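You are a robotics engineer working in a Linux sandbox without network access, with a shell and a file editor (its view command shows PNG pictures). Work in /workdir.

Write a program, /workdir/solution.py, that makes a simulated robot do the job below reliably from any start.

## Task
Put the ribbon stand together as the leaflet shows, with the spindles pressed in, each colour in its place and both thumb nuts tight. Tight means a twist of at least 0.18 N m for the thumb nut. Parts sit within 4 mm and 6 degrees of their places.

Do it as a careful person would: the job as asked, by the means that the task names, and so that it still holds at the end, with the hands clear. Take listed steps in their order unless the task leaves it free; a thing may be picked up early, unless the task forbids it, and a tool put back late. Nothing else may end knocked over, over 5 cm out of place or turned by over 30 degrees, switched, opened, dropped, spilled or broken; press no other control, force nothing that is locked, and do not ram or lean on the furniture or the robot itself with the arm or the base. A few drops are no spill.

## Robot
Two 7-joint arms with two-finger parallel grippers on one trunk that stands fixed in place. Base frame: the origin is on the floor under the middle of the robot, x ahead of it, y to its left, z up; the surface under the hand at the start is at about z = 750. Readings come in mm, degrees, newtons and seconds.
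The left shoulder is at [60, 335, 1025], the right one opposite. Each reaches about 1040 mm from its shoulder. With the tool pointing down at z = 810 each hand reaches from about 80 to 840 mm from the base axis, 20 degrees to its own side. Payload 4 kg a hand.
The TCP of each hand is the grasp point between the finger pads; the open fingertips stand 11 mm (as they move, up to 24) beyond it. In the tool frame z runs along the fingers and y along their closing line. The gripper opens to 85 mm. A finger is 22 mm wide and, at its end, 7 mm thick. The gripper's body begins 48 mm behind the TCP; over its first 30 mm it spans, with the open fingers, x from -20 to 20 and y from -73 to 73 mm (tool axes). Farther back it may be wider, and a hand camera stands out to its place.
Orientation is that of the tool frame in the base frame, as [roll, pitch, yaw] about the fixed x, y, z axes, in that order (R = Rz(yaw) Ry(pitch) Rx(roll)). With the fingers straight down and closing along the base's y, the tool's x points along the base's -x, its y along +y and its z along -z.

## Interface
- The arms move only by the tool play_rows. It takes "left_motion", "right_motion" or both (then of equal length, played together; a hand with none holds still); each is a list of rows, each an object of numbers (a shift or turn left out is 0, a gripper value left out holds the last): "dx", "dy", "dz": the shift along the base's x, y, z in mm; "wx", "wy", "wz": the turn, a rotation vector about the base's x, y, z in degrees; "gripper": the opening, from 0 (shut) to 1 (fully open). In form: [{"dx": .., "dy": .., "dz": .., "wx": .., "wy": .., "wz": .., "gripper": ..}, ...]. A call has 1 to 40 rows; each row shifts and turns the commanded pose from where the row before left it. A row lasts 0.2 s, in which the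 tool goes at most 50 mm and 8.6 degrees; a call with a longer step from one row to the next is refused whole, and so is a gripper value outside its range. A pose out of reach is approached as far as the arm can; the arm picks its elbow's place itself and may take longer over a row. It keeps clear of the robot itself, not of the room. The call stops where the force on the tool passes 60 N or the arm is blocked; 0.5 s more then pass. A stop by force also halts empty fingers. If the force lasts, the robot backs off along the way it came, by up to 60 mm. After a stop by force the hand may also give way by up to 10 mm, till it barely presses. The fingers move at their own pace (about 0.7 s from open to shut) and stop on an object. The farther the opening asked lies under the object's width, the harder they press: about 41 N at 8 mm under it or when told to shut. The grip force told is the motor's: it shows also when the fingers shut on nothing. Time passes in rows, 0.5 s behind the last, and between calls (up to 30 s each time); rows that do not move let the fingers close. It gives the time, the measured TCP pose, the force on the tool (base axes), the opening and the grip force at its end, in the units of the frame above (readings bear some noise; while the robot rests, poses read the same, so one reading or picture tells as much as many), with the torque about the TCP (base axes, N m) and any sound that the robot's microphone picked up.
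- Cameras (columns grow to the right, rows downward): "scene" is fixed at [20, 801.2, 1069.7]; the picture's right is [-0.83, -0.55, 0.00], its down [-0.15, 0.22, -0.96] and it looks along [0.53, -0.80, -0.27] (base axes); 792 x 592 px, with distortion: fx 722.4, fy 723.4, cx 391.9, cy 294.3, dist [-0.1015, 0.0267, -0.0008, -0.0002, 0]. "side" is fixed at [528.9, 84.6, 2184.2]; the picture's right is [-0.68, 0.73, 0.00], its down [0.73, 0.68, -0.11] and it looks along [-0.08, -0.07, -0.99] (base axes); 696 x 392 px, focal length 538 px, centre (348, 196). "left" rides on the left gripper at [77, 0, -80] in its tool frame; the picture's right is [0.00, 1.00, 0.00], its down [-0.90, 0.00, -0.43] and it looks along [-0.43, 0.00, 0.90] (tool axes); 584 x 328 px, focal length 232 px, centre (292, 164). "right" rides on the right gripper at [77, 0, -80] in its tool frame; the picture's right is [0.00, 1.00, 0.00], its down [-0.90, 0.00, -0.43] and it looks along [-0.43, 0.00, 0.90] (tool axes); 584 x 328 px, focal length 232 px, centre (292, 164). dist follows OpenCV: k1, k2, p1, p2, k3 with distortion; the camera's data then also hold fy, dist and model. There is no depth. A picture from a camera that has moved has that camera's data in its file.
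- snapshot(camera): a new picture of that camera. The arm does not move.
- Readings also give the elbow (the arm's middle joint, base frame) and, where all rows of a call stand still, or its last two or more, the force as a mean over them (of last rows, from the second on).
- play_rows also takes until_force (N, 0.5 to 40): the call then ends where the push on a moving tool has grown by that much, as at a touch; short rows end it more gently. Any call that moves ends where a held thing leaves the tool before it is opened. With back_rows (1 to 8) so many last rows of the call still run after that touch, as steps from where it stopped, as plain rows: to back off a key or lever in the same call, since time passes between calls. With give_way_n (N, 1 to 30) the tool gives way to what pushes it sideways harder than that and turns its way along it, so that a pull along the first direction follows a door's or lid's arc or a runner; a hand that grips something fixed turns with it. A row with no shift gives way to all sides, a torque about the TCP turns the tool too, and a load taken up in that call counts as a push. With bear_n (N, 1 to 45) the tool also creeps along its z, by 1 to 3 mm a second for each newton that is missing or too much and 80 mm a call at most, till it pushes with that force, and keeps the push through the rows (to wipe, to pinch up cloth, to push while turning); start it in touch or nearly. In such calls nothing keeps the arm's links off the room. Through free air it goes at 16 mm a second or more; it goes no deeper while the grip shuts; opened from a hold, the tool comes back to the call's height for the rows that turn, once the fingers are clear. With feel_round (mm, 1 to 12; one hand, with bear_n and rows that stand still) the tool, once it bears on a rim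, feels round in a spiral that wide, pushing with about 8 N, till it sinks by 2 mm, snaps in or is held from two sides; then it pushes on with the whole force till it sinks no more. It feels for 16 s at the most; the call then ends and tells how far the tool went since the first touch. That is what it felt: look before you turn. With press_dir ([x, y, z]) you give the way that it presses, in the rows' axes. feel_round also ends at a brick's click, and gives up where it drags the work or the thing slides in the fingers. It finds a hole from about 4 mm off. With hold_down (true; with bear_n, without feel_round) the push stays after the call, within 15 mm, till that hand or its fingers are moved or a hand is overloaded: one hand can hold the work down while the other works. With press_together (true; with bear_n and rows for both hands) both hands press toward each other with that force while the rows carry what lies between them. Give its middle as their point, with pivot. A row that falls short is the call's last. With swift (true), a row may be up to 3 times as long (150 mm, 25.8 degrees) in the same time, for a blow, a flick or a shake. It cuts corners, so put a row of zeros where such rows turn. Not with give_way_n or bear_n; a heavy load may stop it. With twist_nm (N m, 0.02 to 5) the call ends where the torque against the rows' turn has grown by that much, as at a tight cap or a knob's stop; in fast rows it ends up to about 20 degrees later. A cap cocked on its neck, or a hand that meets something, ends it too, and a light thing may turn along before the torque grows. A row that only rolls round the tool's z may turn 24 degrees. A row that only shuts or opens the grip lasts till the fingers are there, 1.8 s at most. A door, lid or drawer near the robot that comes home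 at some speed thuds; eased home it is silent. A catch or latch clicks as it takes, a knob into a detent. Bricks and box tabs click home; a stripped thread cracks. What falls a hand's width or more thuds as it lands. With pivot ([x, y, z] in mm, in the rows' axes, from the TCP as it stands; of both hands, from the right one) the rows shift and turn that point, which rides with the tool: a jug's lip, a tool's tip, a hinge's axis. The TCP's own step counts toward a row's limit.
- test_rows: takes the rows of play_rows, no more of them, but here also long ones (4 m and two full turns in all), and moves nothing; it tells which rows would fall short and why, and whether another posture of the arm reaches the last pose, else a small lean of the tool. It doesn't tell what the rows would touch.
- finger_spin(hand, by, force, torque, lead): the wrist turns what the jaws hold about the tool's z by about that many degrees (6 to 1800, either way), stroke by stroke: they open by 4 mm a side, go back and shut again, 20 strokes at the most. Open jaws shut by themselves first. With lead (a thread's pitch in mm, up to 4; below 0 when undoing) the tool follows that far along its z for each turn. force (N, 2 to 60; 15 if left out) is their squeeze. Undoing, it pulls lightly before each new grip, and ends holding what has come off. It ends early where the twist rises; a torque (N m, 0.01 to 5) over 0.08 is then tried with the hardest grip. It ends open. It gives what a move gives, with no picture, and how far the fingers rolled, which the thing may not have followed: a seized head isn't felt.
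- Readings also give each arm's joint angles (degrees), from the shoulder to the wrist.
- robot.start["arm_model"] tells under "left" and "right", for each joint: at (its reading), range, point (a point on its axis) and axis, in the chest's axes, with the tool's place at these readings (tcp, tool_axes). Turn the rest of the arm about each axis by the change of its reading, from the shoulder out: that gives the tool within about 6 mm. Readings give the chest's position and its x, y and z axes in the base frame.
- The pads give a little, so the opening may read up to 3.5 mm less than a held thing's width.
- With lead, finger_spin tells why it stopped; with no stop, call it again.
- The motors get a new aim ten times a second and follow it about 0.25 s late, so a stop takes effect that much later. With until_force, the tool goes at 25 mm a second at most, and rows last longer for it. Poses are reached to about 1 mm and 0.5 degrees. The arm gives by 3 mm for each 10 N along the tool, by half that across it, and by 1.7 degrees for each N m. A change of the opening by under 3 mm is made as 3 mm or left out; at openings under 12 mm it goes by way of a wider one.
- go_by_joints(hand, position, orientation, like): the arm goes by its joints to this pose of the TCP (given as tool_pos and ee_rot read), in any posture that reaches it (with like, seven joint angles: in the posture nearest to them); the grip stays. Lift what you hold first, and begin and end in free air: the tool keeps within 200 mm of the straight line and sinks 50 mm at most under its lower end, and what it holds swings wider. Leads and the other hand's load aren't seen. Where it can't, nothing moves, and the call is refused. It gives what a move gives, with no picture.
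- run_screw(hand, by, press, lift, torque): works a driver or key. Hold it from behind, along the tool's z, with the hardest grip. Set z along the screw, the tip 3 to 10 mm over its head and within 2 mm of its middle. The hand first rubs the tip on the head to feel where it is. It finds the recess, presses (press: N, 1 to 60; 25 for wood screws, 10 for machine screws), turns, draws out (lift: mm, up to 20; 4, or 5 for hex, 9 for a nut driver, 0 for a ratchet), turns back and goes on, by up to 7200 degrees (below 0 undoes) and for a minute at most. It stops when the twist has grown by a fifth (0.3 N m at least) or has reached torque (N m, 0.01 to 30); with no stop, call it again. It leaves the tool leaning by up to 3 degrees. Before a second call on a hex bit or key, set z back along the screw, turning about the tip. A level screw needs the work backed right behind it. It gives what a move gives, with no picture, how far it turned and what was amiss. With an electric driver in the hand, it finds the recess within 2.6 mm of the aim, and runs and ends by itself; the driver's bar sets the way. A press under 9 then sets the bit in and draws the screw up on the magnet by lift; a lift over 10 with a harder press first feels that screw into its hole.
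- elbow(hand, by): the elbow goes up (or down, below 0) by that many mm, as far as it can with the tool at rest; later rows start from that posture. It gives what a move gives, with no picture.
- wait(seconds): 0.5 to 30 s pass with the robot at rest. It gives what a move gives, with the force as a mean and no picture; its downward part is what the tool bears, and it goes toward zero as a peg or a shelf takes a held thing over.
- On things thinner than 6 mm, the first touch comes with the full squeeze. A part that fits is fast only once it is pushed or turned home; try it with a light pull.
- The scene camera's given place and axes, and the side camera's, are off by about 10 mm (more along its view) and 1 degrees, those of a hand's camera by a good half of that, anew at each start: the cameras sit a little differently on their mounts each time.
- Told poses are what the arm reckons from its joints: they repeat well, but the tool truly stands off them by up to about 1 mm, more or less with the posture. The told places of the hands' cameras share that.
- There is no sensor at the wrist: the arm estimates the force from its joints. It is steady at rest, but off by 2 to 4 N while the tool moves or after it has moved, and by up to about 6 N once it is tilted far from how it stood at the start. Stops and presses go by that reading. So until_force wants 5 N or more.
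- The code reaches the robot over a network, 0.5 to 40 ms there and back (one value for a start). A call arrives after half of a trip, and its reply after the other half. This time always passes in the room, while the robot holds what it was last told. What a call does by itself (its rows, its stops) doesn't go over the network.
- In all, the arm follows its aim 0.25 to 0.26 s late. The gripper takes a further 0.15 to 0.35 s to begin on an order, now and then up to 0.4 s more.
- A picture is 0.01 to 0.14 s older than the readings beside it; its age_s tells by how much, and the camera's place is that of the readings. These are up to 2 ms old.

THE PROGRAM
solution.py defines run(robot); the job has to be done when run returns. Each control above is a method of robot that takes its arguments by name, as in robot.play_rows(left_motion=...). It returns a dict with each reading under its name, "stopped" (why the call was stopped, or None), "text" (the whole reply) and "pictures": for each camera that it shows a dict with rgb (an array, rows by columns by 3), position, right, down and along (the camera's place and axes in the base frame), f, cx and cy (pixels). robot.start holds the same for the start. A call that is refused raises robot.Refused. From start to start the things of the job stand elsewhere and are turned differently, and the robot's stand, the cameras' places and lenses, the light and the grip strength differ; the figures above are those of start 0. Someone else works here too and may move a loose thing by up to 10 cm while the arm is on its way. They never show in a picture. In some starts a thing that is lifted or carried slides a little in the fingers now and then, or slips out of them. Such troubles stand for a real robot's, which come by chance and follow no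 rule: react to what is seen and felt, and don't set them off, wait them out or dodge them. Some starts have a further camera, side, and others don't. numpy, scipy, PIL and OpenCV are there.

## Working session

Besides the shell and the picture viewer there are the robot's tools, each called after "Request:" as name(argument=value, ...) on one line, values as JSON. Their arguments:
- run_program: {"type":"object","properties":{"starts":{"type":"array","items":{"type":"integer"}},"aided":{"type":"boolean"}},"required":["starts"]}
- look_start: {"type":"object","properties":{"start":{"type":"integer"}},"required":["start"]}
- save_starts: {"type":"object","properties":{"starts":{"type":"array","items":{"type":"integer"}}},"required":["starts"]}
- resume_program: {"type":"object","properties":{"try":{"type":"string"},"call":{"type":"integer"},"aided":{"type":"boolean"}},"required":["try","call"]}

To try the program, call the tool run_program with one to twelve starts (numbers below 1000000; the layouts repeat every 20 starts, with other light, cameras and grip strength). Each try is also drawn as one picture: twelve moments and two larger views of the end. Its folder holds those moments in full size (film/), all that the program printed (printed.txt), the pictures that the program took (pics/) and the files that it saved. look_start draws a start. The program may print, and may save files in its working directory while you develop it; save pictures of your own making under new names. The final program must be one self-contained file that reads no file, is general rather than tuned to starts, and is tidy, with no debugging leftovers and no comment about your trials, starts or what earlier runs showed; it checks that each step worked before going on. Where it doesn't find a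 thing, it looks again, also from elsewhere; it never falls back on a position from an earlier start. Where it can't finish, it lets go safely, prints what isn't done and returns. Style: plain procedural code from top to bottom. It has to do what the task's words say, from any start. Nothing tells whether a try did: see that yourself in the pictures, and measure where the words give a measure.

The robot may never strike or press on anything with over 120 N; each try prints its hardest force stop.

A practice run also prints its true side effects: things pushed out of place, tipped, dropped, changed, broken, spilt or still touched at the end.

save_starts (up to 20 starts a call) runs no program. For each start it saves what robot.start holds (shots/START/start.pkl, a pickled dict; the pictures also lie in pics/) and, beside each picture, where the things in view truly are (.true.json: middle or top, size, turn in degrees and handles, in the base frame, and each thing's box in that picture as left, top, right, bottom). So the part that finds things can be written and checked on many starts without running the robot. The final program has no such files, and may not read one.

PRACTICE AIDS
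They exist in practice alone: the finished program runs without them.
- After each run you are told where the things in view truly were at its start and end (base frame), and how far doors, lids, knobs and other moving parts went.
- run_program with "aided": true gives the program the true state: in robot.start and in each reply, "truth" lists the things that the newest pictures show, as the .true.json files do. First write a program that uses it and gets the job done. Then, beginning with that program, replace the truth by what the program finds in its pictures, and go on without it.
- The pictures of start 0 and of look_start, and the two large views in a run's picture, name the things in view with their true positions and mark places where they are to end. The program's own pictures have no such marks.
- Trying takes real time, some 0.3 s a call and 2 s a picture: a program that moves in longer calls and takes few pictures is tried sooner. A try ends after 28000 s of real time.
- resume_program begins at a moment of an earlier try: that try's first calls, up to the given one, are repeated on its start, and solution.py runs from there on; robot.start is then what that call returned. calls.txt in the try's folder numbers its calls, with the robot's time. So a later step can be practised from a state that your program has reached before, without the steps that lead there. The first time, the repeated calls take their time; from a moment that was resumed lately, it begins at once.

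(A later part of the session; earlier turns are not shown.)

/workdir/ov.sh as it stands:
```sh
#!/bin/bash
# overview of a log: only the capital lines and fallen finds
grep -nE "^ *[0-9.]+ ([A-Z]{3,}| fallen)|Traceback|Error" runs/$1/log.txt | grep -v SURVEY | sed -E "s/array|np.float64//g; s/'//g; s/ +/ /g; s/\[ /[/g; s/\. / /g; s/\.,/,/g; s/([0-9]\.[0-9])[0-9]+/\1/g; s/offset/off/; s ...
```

Request:
run_program(starts=[200,202,203,205,207,209,210,211,214,215,217,218], aided=true)

```text
start 200: the program ran to its end; ended at 2086 s after 479 calls; force stops 0; side effects: none; picture: runs/023_start200/film.png
truly, at the start (base frame, mm): ribbon stand base middle [515.0, 0.0, 818.0], turned -90.0 degrees; white ribbon spool middle [462.0, 359.0, 775.0], turned -90.0 degrees; red ribbon spool middle [380.0, -403.0, 764.0], turned -90.0 degrees; pink ribbon spool middle [380.0, 403.0, 764.0], turned -90.0 degrees; yellow ribbon spool middle [484.0, -402.0, 768.0], turned 109.0 degrees; green ribbon spool middle [380.0, 227.0, 768.0], turned -90.0 degrees; purple ribbon spool middle [380.0, -227.0, 768.0], turned -90.0 degrees; black ribbon spool middle [380.0, 315.0, 764.0], turned -90.0 degrees; orange ribbon spool middle [462.0, -271.0, 764.0], turned -90.0 degrees; blue ribbon spool middle [380.0, -315.0, 764.0], turned -90.0 degrees; brown ribbon spool middle [462.0, 271.0, 764.0], turned -90.0 degrees; ribbon guide middle [538.0, -315.0, 774.0], turned -90.0 degrees; top bar middle [362.0, -10.0, 756.0], turned -92.0 degrees; spindle middle [530.0, 405.0, 813.0], turned -90.0 degrees; spindle middle [530.0, 350.0, 813.0], turned -90.0 degrees; spindle middle [530.0, 295.0, 813.0], turned -90.0 degrees
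truly, at the end (base frame, mm): ribbon stand base middle [515.0, 0.0, 818.0], turned -90.0 degrees; white ribbon spool middle [462.0, 359.0, 775.0], turned -90.0 degrees; red ribbon spool middle [380.0, -403.0, 764.0], turned -90.0 degrees; pink ribbon spool middle [380.0, 403.0, 764.0], turned -90.0 degrees; yellow ribbon spool middle [484.0, -402.0, 768.0], turned 109.0 degrees; green ribbon spool middle [380.0, 227.0, 768.0], turned -90.0 degrees; purple ribbon spool middle [380.0, -227.0, 768.0], turned -90.0 degrees; black ribbon spool middle [380.0, 315.0, 764.0], turned -90.0 degrees; orange ribbon spool middle [462.0, -271.0, 764.0], turned -90.0 degrees; blue ribbon spool middle [380.0, -315.0, 764.0], turned -90.0 degrees; brown ribbon spool middle [462.0, 271.0, 764.0], turned -90.0 degrees; ribbon guide middle [538.0, -315.0, 774.0], turned -90.0 degrees; top bar middle [362.0, -10.0, 756.0], turned -92.0 degrees; spindle middle [530.0, 405.0, 813.0], turned -90.0 degrees; spindle middle [532.0, 160.0, 815.0], turned -67.0 degrees; spindle middle [530.0, 295.0, 813.0], turned -90.0 degrees
[('spindle 1', 'lost', False), ('spindle 2', 'loose', False), ('spindle 3', 'loose', False), ('white', 'loose', True)]
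clock 2085.7 pictures 217

start 202: the program ran to its end; ended at 683 s after 283 calls; force stops 0; side effects: none; picture: runs/023_start202/film.png
truly, at the start (base frame, mm): ribbon stand base middle [515.0, 50.0, 818.0], turned -90.0 degrees; white ribbon spool middle [473.0, 464.0, 775.0], turned 175.0 degrees; red ribbon spool middle [379.0, -343.0, 764.0], turned -90.0 degrees; pink ribbon spool middle [380.0, 453.0, 764.0], turned -90.0 degrees; yellow ribbon spool middle [461.0, -299.0, 768.0], turned -90.0 degrees; green ribbon spool middle [380.0, 277.0, 768.0], turned -90.0 degrees; purple ribbon spool middle [379.0, -167.0, 768.0], turned -90.0 degrees; black ribbon spool middle [380.0, 365.0, 764.0], turned -90.0 degrees; orange ribbon spool middle [461.0, -211.0, 764.0], turned -90.0 degrees; blue ribbon spool middle [379.0, -255.0, 764.0], turned -90.0 degrees; brown ribbon spool middle [462.0, 321.0, 764.0], turned -90.0 degrees; ribbon guide middle [537.0, -255.0, 774.0], turned -90.0 degrees; top bar middle [364.0, 60.0, 756.0], turned -84.0 degrees; spindle middle [530.0, 455.0, 813.0], turned -90.0 degrees; spindle middle [530.0, 400.0, 813.0], turned -90.0 degrees; spindle middle [530.0, 345.0, 813.0], turned -90.0 degrees
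truly, at the end (base frame, mm): ribbon stand base middle [515.0, 50.0, 818.0], turned -90.0 degrees; white ribbon spool middle [533.0, 131.0, 795.0], turned -19.0 degrees; red ribbon spool middle [379.0, -343.0, 764.0], turned -90.0 degrees; pink ribbon spool middle [380.0, 453.0, 764.0], turned -90.0 degrees; yellow ribbon spool middle [461.0, -299.0, 768.0], turned -90.0 degrees; green ribbon spool middle [380.0, 277.0, 768.0], turned -90.0 degrees; purple ribbon spool middle [379.0, -167.0, 768.0], turned -90.0 degrees; black ribbon spool middle [380.0, 365.0, 764.0], turned -90.0 degrees; orange ribbon spool middle [461.0, -211.0, 764.0], turned -90.0 degrees; blue ribbon spool middle [379.0, -255.0, 764.0], turned -90.0 degrees; brown ribbon spool middle [462.0, 321.0, 764.0], turned -90.0 degrees; ribbon guide middle [537.0, -255.0, 774.0], turned -90.0 degrees; top bar middle [363.0, 60.0, 756.0], turned -84.0 degrees; spindle middle [533.0, -32.0, 817.0], turned 147.0 degrees; spindle middle [533.0, 50.0, 817.0], turned -174.0 degrees; spindle middle [533.0, 132.0, 817.0], turned -51.0 degrees
[('spindle 1', 'placed', True), ('spindle 2', 'placed', True), ('spindle 3', 'placed', True), ('white', 'placed', True)]
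clock 682.7 pictures 76

start 203: the program ran to its end; ended at 676 s after 283 calls; force stops 0; side effects: none; picture: runs/023_start203/film.png
truly, at the start (base frame, mm): ribbon stand base middle [565.0, 0.0, 818.0], turned -90.0 degrees; white ribbon spool middle [532.0, 396.0, 775.0], turned 93.0 degrees; red ribbon spool middle [420.0, -397.0, 764.0], turned -93.0 degrees; pink ribbon spool middle [435.0, 401.0, 764.0], turned -90.0 degrees; yellow ribbon spool middle [519.0, -376.0, 768.0], turned 62.0 degrees; green ribbon spool middle [434.0, 225.0, 768.0], turned -90.0 degrees; purple ribbon spool middle [428.0, -221.0, 768.0], turned -93.0 degrees; black ribbon spool middle [434.0, 313.0, 764.0], turned -90.0 degrees; orange ribbon spool middle [508.0, -269.0, 764.0], turned -93.0 degrees; blue ribbon spool middle [424.0, -309.0, 764.0], turned -93.0 degrees; brown ribbon spool middle [516.0, 269.0, 764.0], turned -90.0 degrees; ribbon guide middle [582.0, -316.0, 774.0], turned -93.0 degrees; top bar middle [410.0, 15.0, 756.0], turned -88.0 degrees; spindle middle [585.0, 402.0, 813.0], turned -90.0 degrees; spindle middle [585.0, 347.0, 813.0], turned -90.0 degrees; spindle middle [584.0, 292.0, 813.0], turned -90.0 degrees
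truly, at the end (base frame, mm): ribbon stand base middle [565.0, 0.0, 818.0], turned -90.0 degrees; white ribbon spool middle [583.0, 83.0, 795.0], turned 26.0 degrees; red ribbon spool middle [420.0, -397.0, 764.0], turned -93.0 degrees; pink ribbon spool middle [435.0, 401.0, 764.0], turned -90.0 degrees; yellow ribbon spool middle [519.0, -376.0, 768.0], turned 62.0 degrees; green ribbon spool middle [434.0, 225.0, 768.0], turned -90.0 degrees; purple ribbon spool middle [428.0, -221.0, 768.0], turned -93.0 degrees; black ribbon spool middle [434.0, 313.0, 764.0], turned -90.0 degrees; orange ribbon spool middle [508.0, -269.0, 764.0], turned -93.0 degrees; blue ribbon spool middle [424.0, -309.0, 764.0], turned -93.0 degrees; brown ribbon spool middle [516.0, 269.0, 764.0], turned -90.0 degrees; ribbon guide middle [582.0, -316.0, 774.0], turned -93.0 degrees; top bar middle [410.0, 15.0, 756.0], turned -88.0 degrees; spindle middle [583.0, -82.0, 817.0], turned -64.0 degrees; spindle middle [583.0, 0.0, 817.0], turned 172.0 degrees; spindle middle [583.0, 82.0, 817.0], turned -72.0 degrees
[('spindle 1', 'placed', True), ('spindle 2', 'placed', True), ('spindle 3', 'placed', True), ('white', 'placed', True)]
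clock 675.9 pictures 78

start 205: the program ran to its end; ended at 403 s after 198 calls; force stops 3, the hardest at 60 N; side effects: none; picture: runs/023_start205/film.png
truly, at the start (base frame, mm): ribbon stand base middle [515.0, 0.0, 818.0], turned -90.0 degrees; white ribbon spool middle [468.0, 364.0, 775.0], turned -90.0 degrees; red ribbon spool middle [380.0, -403.0, 764.0], turned -90.0 degrees; pink ribbon spool middle [386.0, 408.0, 764.0], turned -90.0 degrees; yellow ribbon spool middle [454.0, -372.0, 768.0], turned 100.0 degrees; green ribbon spool middle [386.0, 232.0, 768.0], turned -90.0 degrees; purple ribbon spool middle [380.0, -227.0, 768.0], turned -90.0 degrees; black ribbon spool middle [386.0, 320.0, 764.0], turned -90.0 degrees; orange ribbon spool middle [462.0, -271.0, 764.0], turned -90.0 degrees; blue ribbon spool middle [380.0, -315.0, 764.0], turned -90.0 degrees; brown ribbon spool middle [468.0, 276.0, 764.0], turned -90.0 degrees; ribbon guide middle [538.0, -315.0, 774.0], turned -90.0 degrees; top bar middle [362.0, -16.0, 756.0], turned -94.0 degrees; spindle middle [536.0, 410.0, 813.0], turned -90.0 degrees; spindle middle [536.0, 355.0, 813.0], turned -90.0 degrees; spindle middle [536.0, 300.0, 813.0], turned -90.0 degrees
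truly, at the end (base frame, mm): ribbon stand base middle [515.0, 0.0, 818.0], turned -90.0 degrees; white ribbon spool middle [412.0, 159.0, 778.0], turned -112.0 degrees; red ribbon spool middle [380.0, -403.0, 764.0], turned -90.0 degrees; pink ribbon spool middle [386.0, 408.0, 764.0], turned -90.0 degrees; yellow ribbon spool middle [454.0, -372.0, 768.0], turned 100.0 degrees; green ribbon spool middle [386.0, 232.0, 768.0], turned -90.0 degrees; purple ribbon spool middle [380.0, -227.0, 768.0], turned -90.0 degrees; black ribbon spool middle [386.0, 320.0, 764.0], turned -90.0 degrees; orange ribbon spool middle [462.0, -271.0, 764.0], turned -90.0 degrees; blue ribbon spool middle [380.0, -315.0, 764.0], turned -90.0 degrees; brown ribbon spool middle [468.0, 276.0, 764.0], turned -90.0 degrees; ribbon guide middle [538.0, -315.0, 774.0], turned -90.0 degrees; top bar middle [362.0, -16.0, 756.0], turned -94.0 degrees; spindle middle [533.0, 0.0, 817.0], turned -83.0 degrees; spindle middle [533.0, -82.0, 817.0], turned -94.0 degrees; spindle middle [533.0, 82.0, 817.0], turned -80.0 degrees
[('spindle 1', 'placed', True), ('spindle 2', 'placed', True), ('spindle 3', 'placed', True), ('white', 'loose', True)]
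clock 402.7 pictures 49

start 207: the program ran to its end; ended at 528 s after 236 calls; force stops 0; side effects: none; picture: runs/023_start207/film.png
truly, at the start (base frame, mm): ribbon stand base middle [615.0, 0.0, 818.0], turned -90.0 degrees; white ribbon spool middle [562.0, 359.0, 775.0], turned -90.0 degrees; red ribbon spool middle [472.0, -400.0, 764.0], turned -90.0 degrees; pink ribbon spool middle [480.0, 403.0, 764.0], turned -90.0 degrees; yellow ribbon spool middle [554.0, -356.0, 768.0], turned -90.0 degrees; green ribbon spool middle [480.0, 227.0, 768.0], turned -90.0 degrees; purple ribbon spool middle [473.0, -224.0, 768.0], turned -90.0 degrees; black ribbon spool middle [480.0, 315.0, 764.0], turned -90.0 degrees; orange ribbon spool middle [554.0, -268.0, 764.0], turned -90.0 degrees; blue ribbon spool middle [472.0, -312.0, 764.0], turned -90.0 degrees; brown ribbon spool middle [562.0, 271.0, 764.0], turned -90.0 degrees; ribbon guide middle [630.0, -313.0, 774.0], turned -90.0 degrees; top bar middle [483.0, -12.0, 756.0], turned -91.0 degrees; spindle middle [630.0, 405.0, 813.0], turned -90.0 degrees; spindle middle [630.0, 350.0, 813.0], turned -90.0 degrees; spindle middle [630.0, 295.0, 813.0], turned -90.0 degrees
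truly, at the end (base frame, mm): ribbon stand base middle [615.0, 0.0, 818.0], turned -90.0 degrees; white ribbon spool middle [632.0, 81.0, 795.0], turned -28.0 degrees; red ribbon spool middle [472.0, -400.0, 764.0], turned -90.0 degrees; pink ribbon spool middle [483.0, 404.0, 764.0], turned -90.0 degrees; yellow ribbon spool middle [554.0, -356.0, 768.0], turned -90.0 degrees; green ribbon spool middle [482.0, 228.0, 768.0], turned -90.0 degrees; purple ribbon spool middle [473.0, -224.0, 768.0], turned -90.0 degrees; black ribbon spool middle [483.0, 316.0, 764.0], turned -90.0 degrees; orange ribbon spool middle [554.0, -268.0, 764.0], turned -90.0 degrees; blue ribbon spool middle [472.0, -312.0, 764.0], turned -90.0 degrees; brown ribbon spool middle [590.0, 525.0, 760.0], turned -80.0 degrees; ribbon guide middle [630.0, -313.0, 774.0], turned -90.0 degrees; top bar middle [483.0, -12.0, 756.0], turned -91.0 degrees; spindle middle [633.0, -82.0, 817.0], turned -126.0 degrees; spindle middle [633.0, 82.0, 817.0], turned -60.0 degrees; spindle middle [633.0, 0.0, 817.0], turned -92.0 degrees
[('spindle 1', 'placed', True), ('spindle 2', 'placed', True), ('spindle 3', 'placed', True), ('white', 'placed', True)]
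clock 528.3 pictures 63

start 209: the program ran to its end; ended at 1097 s after 403 calls; force stops 0; side effects: none; picture: runs/023_start209/film.png
truly, at the start (base frame, mm): ribbon stand base middle [565.0, 100.0, 818.0], turned -90.0 degrees; white ribbon spool middle [512.0, 459.0, 775.0], turned -90.0 degrees; red ribbon spool middle [430.0, -303.0, 764.0], turned -90.0 degrees; pink ribbon spool middle [430.0, 503.0, 764.0], turned -90.0 degrees; yellow ribbon spool middle [512.0, -259.0, 768.0], turned -90.0 degrees; green ribbon spool middle [430.0, 327.0, 768.0], turned -90.0 degrees; purple ribbon spool middle [430.0, -127.0, 768.0], turned -90.0 degrees; black ribbon spool middle [430.0, 415.0, 764.0], turned -90.0 degrees; orange ribbon spool middle [512.0, -171.0, 764.0], turned -90.0 degrees; blue ribbon spool middle [430.0, -215.0, 764.0], turned -90.0 degrees; brown ribbon spool middle [512.0, 371.0, 764.0], turned -90.0 degrees; ribbon guide middle [588.0, -215.0, 774.0], turned -90.0 degrees; top bar middle [425.0, 100.0, 756.0], turned -90.0 degrees; spindle middle [580.0, 505.0, 813.0], turned -90.0 degrees; spindle middle [580.0, 450.0, 813.0], turned -90.0 degrees; spindle middle [580.0, 395.0, 813.0], turned -90.0 degrees
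truly, at the end (base frame, mm): ribbon stand base middle [558.0, 98.0, 818.0], turned -91.0 degrees; white ribbon spool middle [513.0, 459.0, 775.0], turned -90.0 degrees; red ribbon spool middle [430.0, -303.0, 764.0], turned -90.0 degrees; pink ribbon spool middle [431.0, 503.0, 764.0], turned -90.0 degrees; yellow ribbon spool middle [512.0, -259.0, 768.0], turned -90.0 degrees; green ribbon spool middle [430.0, 327.0, 768.0], turned -90.0 degrees; purple ribbon spool middle [430.0, -127.0, 768.0], turned -90.0 degrees; black ribbon spool middle [431.0, 415.0, 764.0], turned -90.0 degrees; orange ribbon spool middle [512.0, -171.0, 764.0], turned -90.0 degrees; blue ribbon spool middle [430.0, -215.0, 764.0], turned -90.0 degrees; brown ribbon spool middle [513.0, 370.0, 764.0], turned -90.0 degrees; ribbon guide middle [588.0, -215.0, 774.0], turned -90.0 degrees; top bar middle [424.0, 102.0, 756.0], turned -90.0 degrees; spindle middle [581.0, 504.0, 813.0], turned -90.0 degrees; spindle middle [605.0, 374.0, 770.0], turned -33.0 degrees; spindle middle [578.0, 180.0, 817.0], turned -91.0 degrees
[('spindle 1', 'placed', True), ('spindle 2', 'lost', False), ('spindle 3', 'loose', False), ('white', 'loose', True)]
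clock 1096.8 pictures 118

start 210: the program ran to its end; ended at 1482 s after 438 calls; force stops 0; side effects: none; picture: runs/023_start210/film.png
truly, at the start (base frame, mm): ribbon stand base middle [615.0, 100.0, 818.0], turned -90.0 degrees; white ribbon spool middle [562.0, 459.0, 775.0], turned -90.0 degrees; red ribbon spool middle [473.0, -309.0, 764.0], turned -92.0 degrees; pink ribbon spool middle [480.0, 503.0, 764.0], turned -90.0 degrees; yellow ribbon spool middle [556.0, -267.0, 768.0], turned -92.0 degrees; green ribbon spool middle [480.0, 327.0, 768.0], turned -90.0 degrees; purple ribbon spool middle [478.0, -133.0, 768.0], turned -92.0 degrees; black ribbon spool middle [480.0, 415.0, 764.0], turned -90.0 degrees; orange ribbon spool middle [559.0, -179.0, 764.0], turned -92.0 degrees; blue ribbon spool middle [476.0, -221.0, 764.0], turned -92.0 degrees; brown ribbon spool middle [562.0, 371.0, 764.0], turned -90.0 degrees; ribbon guide middle [634.0, -226.0, 774.0], turned -92.0 degrees; top bar middle [457.0, 109.0, 756.0], turned -92.0 degrees; spindle middle [630.0, 505.0, 813.0], turned -90.0 degrees; spindle middle [630.0, 450.0, 813.0], turned -90.0 degrees; spindle middle [630.0, 395.0, 813.0], turned -90.0 degrees
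truly, at the end (base frame, mm): ribbon stand base middle [615.0, 100.0, 818.0], turned -90.0 degrees; white ribbon spool middle [562.0, 459.0, 775.0], turned -90.0 degrees; red ribbon spool middle [473.0, -309.0, 764.0], turned -92.0 degrees; pink ribbon spool middle [480.0, 503.0, 764.0], turned -90.0 degrees; yellow ribbon spool middle [556.0, -267.0, 768.0], turned -92.0 degrees; green ribbon spool middle [480.0, 327.0, 768.0], turned -90.0 degrees; purple ribbon spool middle [478.0, -133.0, 768.0], turned -92.0 degrees; black ribbon spool middle [480.0, 415.0, 764.0], turned -90.0 degrees; orange ribbon spool middle [559.0, -179.0, 764.0], turned -92.0 degrees; blue ribbon spool middle [476.0, -221.0, 764.0], turned -92.0 degrees; brown ribbon spool middle [562.0, 371.0, 764.0], turned -90.0 degrees; ribbon guide middle [634.0, -226.0, 774.0], turned -92.0 degrees; top bar middle [457.0, 109.0, 756.0], turned -92.0 degrees; spindle middle [630.0, 505.0, 813.0], turned -90.0 degrees; spindle middle [606.0, 100.0, 820.0], turned 80.0 degrees; spindle middle [633.0, 182.0, 817.0], turned -2.0 degrees
[('spindle 1', 'placed', True), ('spindle 2', 'lost', False), ('spindle 3', 'loose', False), ('white', 'loose', True)]
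clock 1482.4 pictures 165

start 211: the program ran to its end; ended at 1468 s after 420 calls; force stops 0; side effects: none; picture: runs/023_start211/film.png
truly, at the start (base frame, mm): ribbon stand base middle [678.0, 13.0, 818.0], turned -177.0 degrees; white ribbon spool middle [562.0, 359.0, 775.0], turned -90.0 degrees; red ribbon spool middle [480.0, -403.0, 764.0], turned -90.0 degrees; pink ribbon spool middle [480.0, 403.0, 764.0], turned -90.0 degrees; yellow ribbon spool middle [562.0, -359.0, 768.0], turned -90.0 degrees; green ribbon spool middle [480.0, 227.0, 768.0], turned -90.0 degrees; purple ribbon spool middle [480.0, -227.0, 768.0], turned -90.0 degrees; black ribbon spool middle [480.0, 315.0, 764.0], turned -90.0 degrees; orange ribbon spool middle [562.0, -271.0, 764.0], turned -90.0 degrees; blue ribbon spool middle [480.0, -315.0, 764.0], turned -90.0 degrees; brown ribbon spool middle [562.0, 271.0, 764.0], turned -90.0 degrees; ribbon guide middle [638.0, -315.0, 774.0], turned -90.0 degrees; top bar middle [461.0, 5.0, 756.0], turned -91.0 degrees; spindle middle [630.0, 405.0, 813.0], turned -90.0 degrees; spindle middle [630.0, 350.0, 813.0], turned -90.0 degrees; spindle middle [630.0, 295.0, 813.0], turned -90.0 degrees
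truly, at the end (base frame, mm): ribbon stand base middle [678.0, 13.0, 818.0], turned -177.0 degrees; white ribbon spool middle [562.0, 359.0, 775.0], turned -90.0 degrees; red ribbon spool middle [480.0, -403.0, 764.0], turned -90.0 degrees; pink ribbon spool middle [480.0, 403.0, 764.0], turned -90.0 degrees; yellow ribbon spool middle [562.0, -359.0, 768.0], turned -90.0 degrees; green ribbon spool middle [480.0, 227.0, 768.0], turned -90.0 degrees; purple ribbon spool middle [480.0, -227.0, 768.0], turned -90.0 degrees; black ribbon spool middle [480.0, 315.0, 764.0], turned -90.0 degrees; orange ribbon spool middle [562.0, -271.0, 764.0], turned -90.0 degrees; blue ribbon spool middle [480.0, -315.0, 764.0], turned -90.0 degrees; brown ribbon spool middle [562.0, 271.0, 764.0], turned -90.0 degrees; ribbon guide middle [638.0, -315.0, 774.0], turned -90.0 degrees; top bar middle [461.0, 5.0, 756.0], turned -91.0 degrees; spindle middle [679.0, -5.0, 817.0], turned 23.0 degrees; spindle middle [761.0, 0.0, 817.0], turned -47.0 degrees; spindle middle [591.0, 79.0, 759.0], turned -85.0 degrees
[('spindle 1', 'placed', True), ('spindle 2', 'placed', True), ('spindle 3', 'loose', False), ('white', 'loose', True)]
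clock 1467.7 pictures 160

start 214: the program ran to its end; ended at 1399 s after 513 calls; force stops 0; side effects: none; picture: runs/023_start214/film.png
truly, at the start (base frame, mm): ribbon stand base middle [665.0, 50.0, 818.0], turned -90.0 degrees; white ribbon spool middle [625.0, 455.0, 775.0], turned -174.0 degrees; red ribbon spool middle [530.0, -353.0, 764.0], turned -90.0 degrees; pink ribbon spool middle [537.0, 449.0, 764.0], turned -89.0 degrees; yellow ribbon spool middle [635.0, -331.0, 768.0], turned -2.0 degrees; green ribbon spool middle [540.0, 273.0, 768.0], turned -89.0 degrees; purple ribbon spool middle [530.0, -177.0, 768.0], turned -90.0 degrees; black ribbon spool middle [538.0, 361.0, 764.0], turned -89.0 degrees; orange ribbon spool middle [612.0, -221.0, 764.0], turned -90.0 degrees; blue ribbon spool middle [530.0, -265.0, 764.0], turned -90.0 degrees; brown ribbon spool middle [621.0, 318.0, 764.0], turned -89.0 degrees; ribbon guide middle [688.0, -265.0, 774.0], turned -90.0 degrees; top bar middle [511.0, 36.0, 756.0], turned -90.0 degrees; spindle middle [687.0, 453.0, 813.0], turned -89.0 degrees; spindle middle [688.0, 398.0, 813.0], turned -89.0 degrees; spindle middle [689.0, 343.0, 813.0], turned -89.0 degrees
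truly, at the end (base frame, mm): ribbon stand base middle [665.0, 50.0, 818.0], turned -90.0 degrees; white ribbon spool middle [632.0, 414.0, 782.0], turned 155.0 degrees; red ribbon spool middle [530.0, -353.0, 764.0], turned -90.0 degrees; pink ribbon spool middle [505.0, 601.0, 760.0], turned -88.0 degrees; yellow ribbon spool middle [635.0, -331.0, 768.0], turned -2.0 degrees; green ribbon spool middle [540.0, 273.0, 768.0], turned -89.0 degrees; purple ribbon spool middle [530.0, -177.0, 768.0], turned -90.0 degrees; black ribbon spool middle [544.0, -476.0, 760.0], turned -126.0 degrees; orange ribbon spool middle [612.0, -221.0, 764.0], turned -90.0 degrees; blue ribbon spool middle [530.0, -265.0, 764.0], turned -90.0 degrees; brown ribbon spool middle [645.0, 580.0, 760.0], turned -88.0 degrees; ribbon guide middle [688.0, -265.0, 774.0], turned -90.0 degrees; top bar middle [511.0, 36.0, 756.0], turned -90.0 degrees; spindle middle [683.0, -32.0, 817.0], turned -143.0 degrees; spindle middle [683.0, 50.0, 817.0], turned -141.0 degrees; spindle middle [683.0, 132.0, 817.0], turned -80.0 degrees
[('spindle 1', 'placed', True), ('spindle 2', 'placed', True), ('spindle 3', 'placed', True), ('white', 'loose', True)]
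clock 1398.9 pictures 162

start 215: the program ran to its end; ended at 1178 s after 383 calls; force stops 0; side effects: none; picture: runs/023_start215/film.png
truly, at the start (base frame, mm): ribbon stand base middle [615.0, 0.0, 818.0], turned -90.0 degrees; white ribbon spool middle [566.0, 360.0, 775.0], turned -92.0 degrees; red ribbon spool middle [480.0, -403.0, 764.0], turned -90.0 degrees; pink ribbon spool middle [486.0, 407.0, 764.0], turned -92.0 degrees; yellow ribbon spool middle [573.0, -366.0, 768.0], turned 71.0 degrees; green ribbon spool middle [479.0, 232.0, 768.0], turned -92.0 degrees; purple ribbon spool middle [480.0, -227.0, 768.0], turned -90.0 degrees; black ribbon spool middle [482.0, 319.0, 764.0], turned -92.0 degrees; orange ribbon spool middle [562.0, -271.0, 764.0], turned -90.0 degrees; blue ribbon spool middle [480.0, -315.0, 764.0], turned -90.0 degrees; brown ribbon spool middle [562.0, 272.0, 764.0], turned -92.0 degrees; ribbon guide middle [638.0, -315.0, 774.0], turned -90.0 degrees; top bar middle [457.0, 8.0, 756.0], turned 81.0 degrees; spindle middle [636.0, 403.0, 813.0], turned -92.0 degrees; spindle middle [634.0, 348.0, 813.0], turned -92.0 degrees; spindle middle [631.0, 293.0, 813.0], turned -92.0 degrees
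truly, at the end (base frame, mm): ribbon stand base middle [615.0, 0.0, 818.0], turned -90.0 degrees; white ribbon spool middle [566.0, 360.0, 775.0], turned -92.0 degrees; red ribbon spool middle [480.0, -403.0, 764.0], turned -90.0 degrees; pink ribbon spool middle [486.0, 407.0, 764.0], turned -92.0 degrees; yellow ribbon spool middle [573.0, -366.0, 768.0], turned 71.0 degrees; green ribbon spool middle [479.0, 232.0, 768.0], turned -92.0 degrees; purple ribbon spool middle [480.0, -227.0, 768.0], turned -90.0 degrees; black ribbon spool middle [482.0, 319.0, 764.0], turned -92.0 degrees; orange ribbon spool middle [562.0, -271.0, 764.0], turned -90.0 degrees; blue ribbon spool middle [480.0, -315.0, 764.0], turned -90.0 degrees; brown ribbon spool middle [563.0, 272.0, 764.0], turned -92.0 degrees; ribbon guide middle [638.0, -315.0, 774.0], turned -90.0 degrees; top bar middle [457.0, 8.0, 756.0], turned 81.0 degrees; spindle middle [626.0, -63.0, 780.0], turned 4.0 degrees; spindle middle [633.0, 82.0, 817.0], turned -48.0 degrees; spindle middle [631.0, 294.0, 813.0], turned -92.0 degrees
[('spindle 1', 'placed', True), ('spindle 2', 'lost', False), ('spindle 3', 'loose', False), ('white', 'loose', True)]
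clock 1177.6 pictures 162

start 217: the program ran to its end; ended at 412 s after 201 calls; force stops 0; side effects: none; picture: runs/023_start217/film.png
truly, at the start (base frame, mm): ribbon stand base middle [565.0, 100.0, 818.0], turned -90.0 degrees; white ribbon spool middle [512.0, 459.0, 775.0], turned -90.0 degrees; red ribbon spool middle [430.0, -303.0, 764.0], turned -90.0 degrees; pink ribbon spool middle [430.0, 503.0, 764.0], turned -90.0 degrees; yellow ribbon spool middle [509.0, -285.0, 768.0], turned -173.0 degrees; green ribbon spool middle [430.0, 327.0, 768.0], turned -90.0 degrees; purple ribbon spool middle [430.0, -127.0, 768.0], turned -90.0 degrees; black ribbon spool middle [430.0, 415.0, 764.0], turned -90.0 degrees; orange ribbon spool middle [512.0, -171.0, 764.0], turned -90.0 degrees; blue ribbon spool middle [430.0, -215.0, 764.0], turned -90.0 degrees; brown ribbon spool middle [512.0, 371.0, 764.0], turned -90.0 degrees; ribbon guide middle [588.0, -215.0, 774.0], turned -90.0 degrees; top bar middle [430.0, 82.0, 756.0], turned -89.0 degrees; spindle middle [580.0, 505.0, 813.0], turned -90.0 degrees; spindle middle [580.0, 450.0, 813.0], turned -90.0 degrees; spindle middle [580.0, 395.0, 813.0], turned -90.0 degrees
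truly, at the end (base frame, mm): ribbon stand base middle [565.0, 100.0, 818.0], turned -90.0 degrees; white ribbon spool middle [583.0, 181.0, 795.0], turned -88.0 degrees; red ribbon spool middle [430.0, -303.0, 764.0], turned -90.0 degrees; pink ribbon spool middle [430.0, 503.0, 764.0], turned -90.0 degrees; yellow ribbon spool middle [509.0, -285.0, 768.0], turned -173.0 degrees; green ribbon spool middle [430.0, 327.0, 768.0], turned -90.0 degrees; purple ribbon spool middle [430.0, -127.0, 768.0], turned -90.0 degrees; black ribbon spool middle [430.0, 415.0, 764.0], turned -90.0 degrees; orange ribbon spool middle [512.0, -171.0, 764.0], turned -90.0 degrees; blue ribbon spool middle [430.0, -215.0, 764.0], turned -90.0 degrees; brown ribbon spool middle [512.0, 371.0, 764.0], turned -90.0 degrees; ribbon guide middle [588.0, -215.0, 774.0], turned -90.0 degrees; top bar middle [430.0, 82.0, 756.0], turned -89.0 degrees; spindle middle [583.0, 100.0, 817.0], turned 100.0 degrees; spindle middle [583.0, 18.0, 817.0], turned -129.0 degrees; spindle middle [583.0, 182.0, 817.0], turned -89.0 degrees
[('spindle 1', 'placed', True), ('spindle 2', 'placed', True), ('spindle 3', 'placed', True), ('white', 'placed', True)]
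clock 412.0 pictures 52

start 218: the program ran to its end; ended at 925 s after 326 calls; force stops 0; side effects: none; picture: runs/023_start218/film.png
truly, at the start (base frame, mm): ribbon stand base middle [565.0, 0.0, 818.0], turned -90.0 degrees; white ribbon spool middle [513.0, 380.0, 775.0], turned 41.0 degrees; red ribbon spool middle [430.0, -403.0, 764.0], turned -90.0 degrees; pink ribbon spool middle [430.0, 403.0, 764.0], turned -90.0 degrees; yellow ribbon spool middle [518.0, -387.0, 768.0], turned 173.0 degrees; green ribbon spool middle [430.0, 227.0, 768.0], turned -90.0 degrees; purple ribbon spool middle [430.0, -227.0, 768.0], turned -90.0 degrees; black ribbon spool middle [430.0, 315.0, 764.0], turned -90.0 degrees; orange ribbon spool middle [512.0, -271.0, 764.0], turned -90.0 degrees; blue ribbon spool middle [430.0, -315.0, 764.0], turned -90.0 degrees; brown ribbon spool middle [512.0, 271.0, 764.0], turned -90.0 degrees; ribbon guide middle [588.0, -315.0, 774.0], turned -90.0 degrees; top bar middle [431.0, -18.0, 756.0], turned -93.0 degrees; spindle middle [580.0, 405.0, 813.0], turned -90.0 degrees; spindle middle [580.0, 350.0, 813.0], turned -90.0 degrees; spindle middle [580.0, 295.0, 813.0], turned -90.0 degrees
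truly, at the end (base frame, mm): ribbon stand base middle [565.0, 0.0, 818.0], turned -90.0 degrees; white ribbon spool middle [583.0, 83.0, 795.0], turned 137.0 degrees; red ribbon spool middle [430.0, -403.0, 764.0], turned -90.0 degrees; pink ribbon spool middle [430.0, 403.0, 764.0], turned -90.0 degrees; yellow ribbon spool middle [518.0, -387.0, 768.0], turned 173.0 degrees; green ribbon spool middle [430.0, 227.0, 768.0], turned -90.0 degrees; purple ribbon spool middle [430.0, -227.0, 768.0], turned -90.0 degrees; black ribbon spool middle [430.0, 315.0, 764.0], turned -90.0 degrees; orange ribbon spool middle [512.0, -271.0, 764.0], turned -90.0 degrees; blue ribbon spool middle [430.0, -315.0, 764.0], turned -90.0 degrees; brown ribbon spool middle [512.0, 271.0, 764.0], turned -90.0 degrees; ribbon guide middle [588.0, -315.0, 774.0], turned -90.0 degrees; top bar middle [431.0, -18.0, 756.0], turned -93.0 degrees; spindle middle [583.0, -82.0, 817.0], turned -91.0 degrees; spindle middle [583.0, 82.0, 817.0], turned 40.0 degrees; spindle middle [583.0, 0.0, 817.0], turned -102.0 degrees
[('spindle 1', 'placed', True), ('spindle 2', 'placed', True), ('spindle 3', 'placed', True), ('white', 'placed', True)]
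clock 925.1 pictures 101
```

```bash
cd /workdir; for r in 200 205 209; do echo == $r; W=200 ./ov.sh 023_start$r | head -48; done
```

```text
== 200
32: 55.2 PLAN spindle 1 {hand: left, off: 0, lean: 0, take -30.2 0 , rise: (0.0), cost: (0.1), leave -36.2 0 , drop: (0.0)}
44: 83.3 TAKE spindle 1 held
47: 87.2 DROP spindle 1 carry [531.2 177.9 898.7]
49: 87.9 SEARCH spindle 1
58: 97.0 fallen spindle []
67: 137.4 fallen spindle []
77: 178.9 fallen spindle []
87: 224.1 fallen spindle [(([537, 180, 776.]), 95, 0.4, 304, vs truth [-26.1 -31 -44.1] tilt 16)]
96: 263.8 fallen spindle [(([523, 363, 770.]), 0, 0.4, 93, vs truth [-7.1 -42.3 17 ] tilt 0)]
106: 304.7 fallen spindle []
116: 349.5 fallen spindle [(([522, 338, 770.]), 0, 0.4, 131, vs truth [-7.9 43.3 17 ] tilt 0)]
117: 349.5 PLAN spindle 1 None
118: 349.5 PLAN spindle 1 None
119: 349.5 PLAN spindle 1 None
120: 349.5 PLAN spindle 1 None
121: 349.5 PLAN spindle 1 None
122: 349.5 PLAN spindle 1 None
123: 349.5 PLAN spindle 1 None
124: 349.5 PLAN spindle 1 None
125: 349.5 PLAN spindle 1 None
126: 349.5 PLAN spindle 1 None
127: 349.5 PLAN spindle 1 None
128: 349.5 PLAN spindle 1 None
129: 349.5 PLAN spindle 1 None
130: 349.5 PLAN spindle 1 None
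131: 349.5 PLAN spindle 1 None
132: 349.5 PLAN spindle 1 None
133: 349.5 PLAN spindle 1 None
134: 349.5 ROOM spindle 1 False
135: 349.5 SEARCH spindle 1
144: 388.7 fallen spindle []
153: 427.9 fallen spindle []
163: 468.2 fallen spindle []
173: 511.1 fallen spindle []
182: 550.1 fallen spindle []
192: 590.5 fallen spindle []
202: 633.8 fallen spindle [(([527, 188, 776.]), 93, 0.4, 241, vs truth [8.6 -30.3 -42.4] tilt 16), (([527, 187, 777.]), 94, 0.4, 242, vs truth [8.6 -30.5 -41.9] tilt 16)]
203: 633.8 PLAN spindle 1 None
204: 633.8 PLAN spindle 1 None
205: 633.8 PLAN spindle 1 None
206: 633.8 PLAN spindle 1 None
207: 633.8 PLAN spindle 1 None
208: 633.8 PLAN spindle 1 None
209: 633.8 PLAN spindle 1 None
210: 633.8 PLAN spindle 1 None
211: 633.8 PLAN spindle 1 None
212: 633.8 PLAN spindle 1 None
213: 633.8 PLAN spindle 1 None
== 205
32: 54.9 PLAN spindle 1 {hand: left, off: 0, lean: 0, take -36.2 0 , rise: (0.0), cost: (0.1), leave -36.2 0 , drop: (0.0)}
44: 81.3 TAKE spindle 1 held
47: 85.3 DROP spindle 1 carry [533.2 97.1 898.5]
49: 86.0 SEARCH spindle 1
58: 95.2 fallen spindle [(([533, 98, 770.]), 0, 0.7, 399, vs truth [0.9 -0.2 0 ] tilt 0)]
59: 95.2 PLAN spindle 1 {hand: left, off: 0, lean: 0, take -82.6 0 , rise: (0.0), cost: (0.5), leave -60.2 0 , drop: (0.0)}
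71: 138.1 TAKE spindle 1 held
88: 156.5 PLACE spindle 1 placed True
93: 159.0 SEATED spindle 1 True placed q0.7 n104 vs truth [0.3 0.1 -0.5] tilt 0
94: 159.0 PLAN spindle 2 {hand: left, off: 0, lean: 0, take -31.1 0 , rise: (0.0), cost: (0.1), leave -35.3 0 , drop: (0.0)}
106: 172.5 TAKE spindle 2 held
109: 176.1 DROP spindle 2 carry [535.4 281.8 899.2]
111: 176.8 SEARCH spindle 2
120: 185.8 PLAN spindle 2 {hand: left, off: 0, lean: 0, take -22.5 0 , rise: (0.0), cost: (0.0), leave -27.3 0 , drop: (0.0)}
132: 200.2 TAKE spindle 2 held
152: 223.2 PLACE spindle 2 placed True
157: 225.7 SEATED spindle 2 True placed q0.7 n105 vs truth [0.2 0.2 -0.5] tilt 0
158: 225.7 PLAN spindle 3 {hand: left, off: 0, lean: 0, take -29.6 0 , rise: (0.0), cost: (0.1), leave -33.4 0 , drop: (0.0)}
170: 239.1 TAKE spindle 3 held
177: 251.8 SETDOWN spindle 3 loose
189: 261.5 TAKE spindle 3 held
190: 261.5 SLIDE spindle 3 15.7
207: 281.6 PLACE spindle 3 placed True
212: 284.1 SEATED spindle 3 True placed q0.7 n104 vs truth [0.5 -0 -0.5] tilt 0
213: 284.1 PLAN white {hand: left, off: 0, lean: 0, take -28  0 , rise: (0.0), cost: (1.0), leave -52.1 0 , drop: (7.3)}
225: 297.4 TAKE white held
228: 301.5 DROP white carry [521.6 134.6 898.7]
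230: 302.2 SEARCH white
239: 311.2 fallen white [(([433, 150, 778.]), 90, 0.8, 368, vs truth [0.3 0.2 0.3] tilt 90), (([446, 261, 776.]), 95, 0.3, 265, vs truth [16.1 91.6 -3.7] tilt 90)]
240: 311.2 PLAN white None
241: 311.2 PLAN white {hand: right, off: 0, lean: 55.9, take 159.1 -34 , rise: (7.3), cost: (17.3), goal: ([355, 510, 750.]), leave 102.8 56 , drop: (0.0)}
242: 311.2 PLAN white {hand: left, off: 0, lean: 0, take -1.3 0 , rise: (0.0), cost: (1.2), leave -52.1 0 , drop: (7.3)}
255: 362.9 TAKE white held
262: 382.1 SETDOWN white held
268: 396.5 SETDOWN white loose
== 209
32: 51.9 PLAN spindle 1 {hand: left, off: 0, lean: 0, take -33.3 0 , rise: (0.0), cost: (0.1), leave -32.4 0 , drop: (0.0)}
44: 79.0 TAKE spindle 1 held
47: 82.3 DROP spindle 1 carry [581.7 336.2 898.9]
49: 83.0 SEARCH spindle 1
58: 91.7 fallen spindle [(([582, 337, 770.]), 0, 0.7, 416, vs truth [0.9 0.8 2 ] tilt 0)]
59: 91.7 PLAN spindle 1 {hand: left, off: 0, lean: 0, take -31.8 0 , rise: (0.0), cost: (0.1), leave -32.4 0 , drop: (0.0)}
71: 133.5 TAKE spindle 1 held
88: 152.0 PLACE spindle 1 placed True
93: 154.6 SEATED spindle 1 True placed q0.5 n104 vs truth [1.1 1.2 -0.5] tilt 0
94: 154.6 PLAN spindle 2 {hand: left, off: 0, lean: 0, take -35.4 0 , rise: (0.0), cost: (0.2), leave -32  0 , drop: (0.0)}
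106: 167.7 TAKE spindle 2 held
109: 171.3 DROP spindle 2 carry [581.9 329.7 898.9]
111: 172.1 SEARCH spindle 2
120: 180.7 fallen spindle [(([576, 314, 771.]), 88, 0.4, 387, vs truth [-1.1 -13.1 0.8] tilt 81), (([576, 314, 771.]), 89, 0.4, 385, vs truth [-1 -13.1 0.4] tilt 81)]
129: 220.8 fallen spindle [(([527, 220, 769.]), 96, 0.5, 211, vs truth [-0.5 0.3 -9.2] tilt 81), (([521, 211, 769.]), 91, 0.5, 215, vs truth [-4.8 -8.3 -4.2] tilt 81)]
139: 262.5 fallen spindle []
149: 307.4 fallen spindle [(([582, 322, 770.]), 87, 0.4, 378, vs truth [3.5 -3.9 1.5] tilt 81), (([582, 322, 770.]), 87, 0.4, 379, vs truth [3.5 -4 1.7] tilt 81)]
158: 347.3 fallen spindle []
168: 385.7 fallen spindle []
178: 430.5 fallen spindle [(([520, 198, 765.]), 93, 0.6, 148, vs truth [-2.1 -23.5 -10 ] tilt 81), (([526, 205, 760.]), 89, 0.5, 156, vs truth [2.2 -15.4 -10.8] tilt 81)]
179: 430.5 PLAN spindle 2 None
180: 430.5 PLAN spindle 2 {hand: left, off: -15, lean: 123.0, take -118.4 36 , rise: (9.2), cost: (13.9), goal: ([535 , 575.6, 761.9]), leave 90  30 , drop: (7.8)}
181: 430.5 PLAN spindle 2 {hand: left, off: -15, lean: 59.0, take 90  -34 , rise: (8.0), cost: (10.9), leave 8  59 , drop: (0.0)}
189: 471.8 TAKE spindle 2 lost
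190: 471.8 SEARCH spindle 2
200: 483.6 fallen spindle [(([523, 214, 783.]), 98, 0.5, 460, vs truth [1.2 -8 2.9] tilt 81), (([523, 214, 783.]), 98, 0.5, 459, vs truth [1.2 -8 2.9] tilt 81)]
209: 519.6 fallen spindle [(([521, 228, 780.]), 96, 0.5, 351, vs truth [-1.4 5.9 1 ] tilt 81), (([520, 228, 780.]), 97, 0.5, 356, vs truth [-1.4 5.8 1 ] tilt 81)]
219: 560.1 fallen spindle []
229: 602.9 fallen spindle [(([516, 210, 766.]), 92, 0.5, 259, vs truth [-3.3 -13 -7.2] tilt 81), (([577, 314, 768.]), 91, 0.4, 270, vs truth [-2.2 -11.6 -4.4] tilt 81)]
238: 641.8 fallen spindle [(([518, 232, 782.]), 100, 0.5, 312, vs truth [-3.2 9.7 -0.2] tilt 81), (([568, 332, 775.]), 96, 0.5, 298, vs truth [-4.9 3.6 -2.7] tilt 81)]
248: 681.7 fallen spindle []
258: 724.9 fallen spindle [(([569, 315, 779.]), 91, 0.5, 362, vs truth [-7.3 -12.6 5.5] tilt 81), (([525, 226, 765.]), 93, 0.6, 239, vs truth [3.1 4.2 -10.6] tilt 81)]
259: 724.9 PLAN spindle 2 {hand: left, off: -15, lean: 64.0, take 61.8 -34 , rise: (4.2), cost: (11.3), leave 8  64 , drop: (0.0)}
271: 769.5 TAKE spindle 2 held
290: 790.4 PLACE spindle 2 held False
300: 809.1 SETDOWN spindle 2 loose
301: 809.1 PLACE spindle 2 loose False
302: 809.1 PLAN spindle 2 {hand: left, off: -15, lean: 64.0, take 61.5 -34 , rise: (4.2), cost: (12.2), leave 39.9 64 , drop: (0.0)}
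310: 817.3 TAKE spindle 2 loose
311: 817.3 PLAN spindle 2 {hand: left, off: -30, lean: 64.0, take 59.8 -34 , rise: (2.1), cost: (14.3), leave 39.9 64 , drop: (0.0)}
324: 833.6 TAKE spindle 2 held
348: 865.5 PLACE spindle 2 held False
370: 891.6 PLACE spindle 2 held False
394: 922.8 PLACE spindle 2 held False
416: 953.0 PLACE spindle 2 held False
436: 976.0 PLACE spindle 2 held False
456: 1001.7 PLACE spindle 2 held False
476: 1026.8 PLACE spindle 2 held False
```

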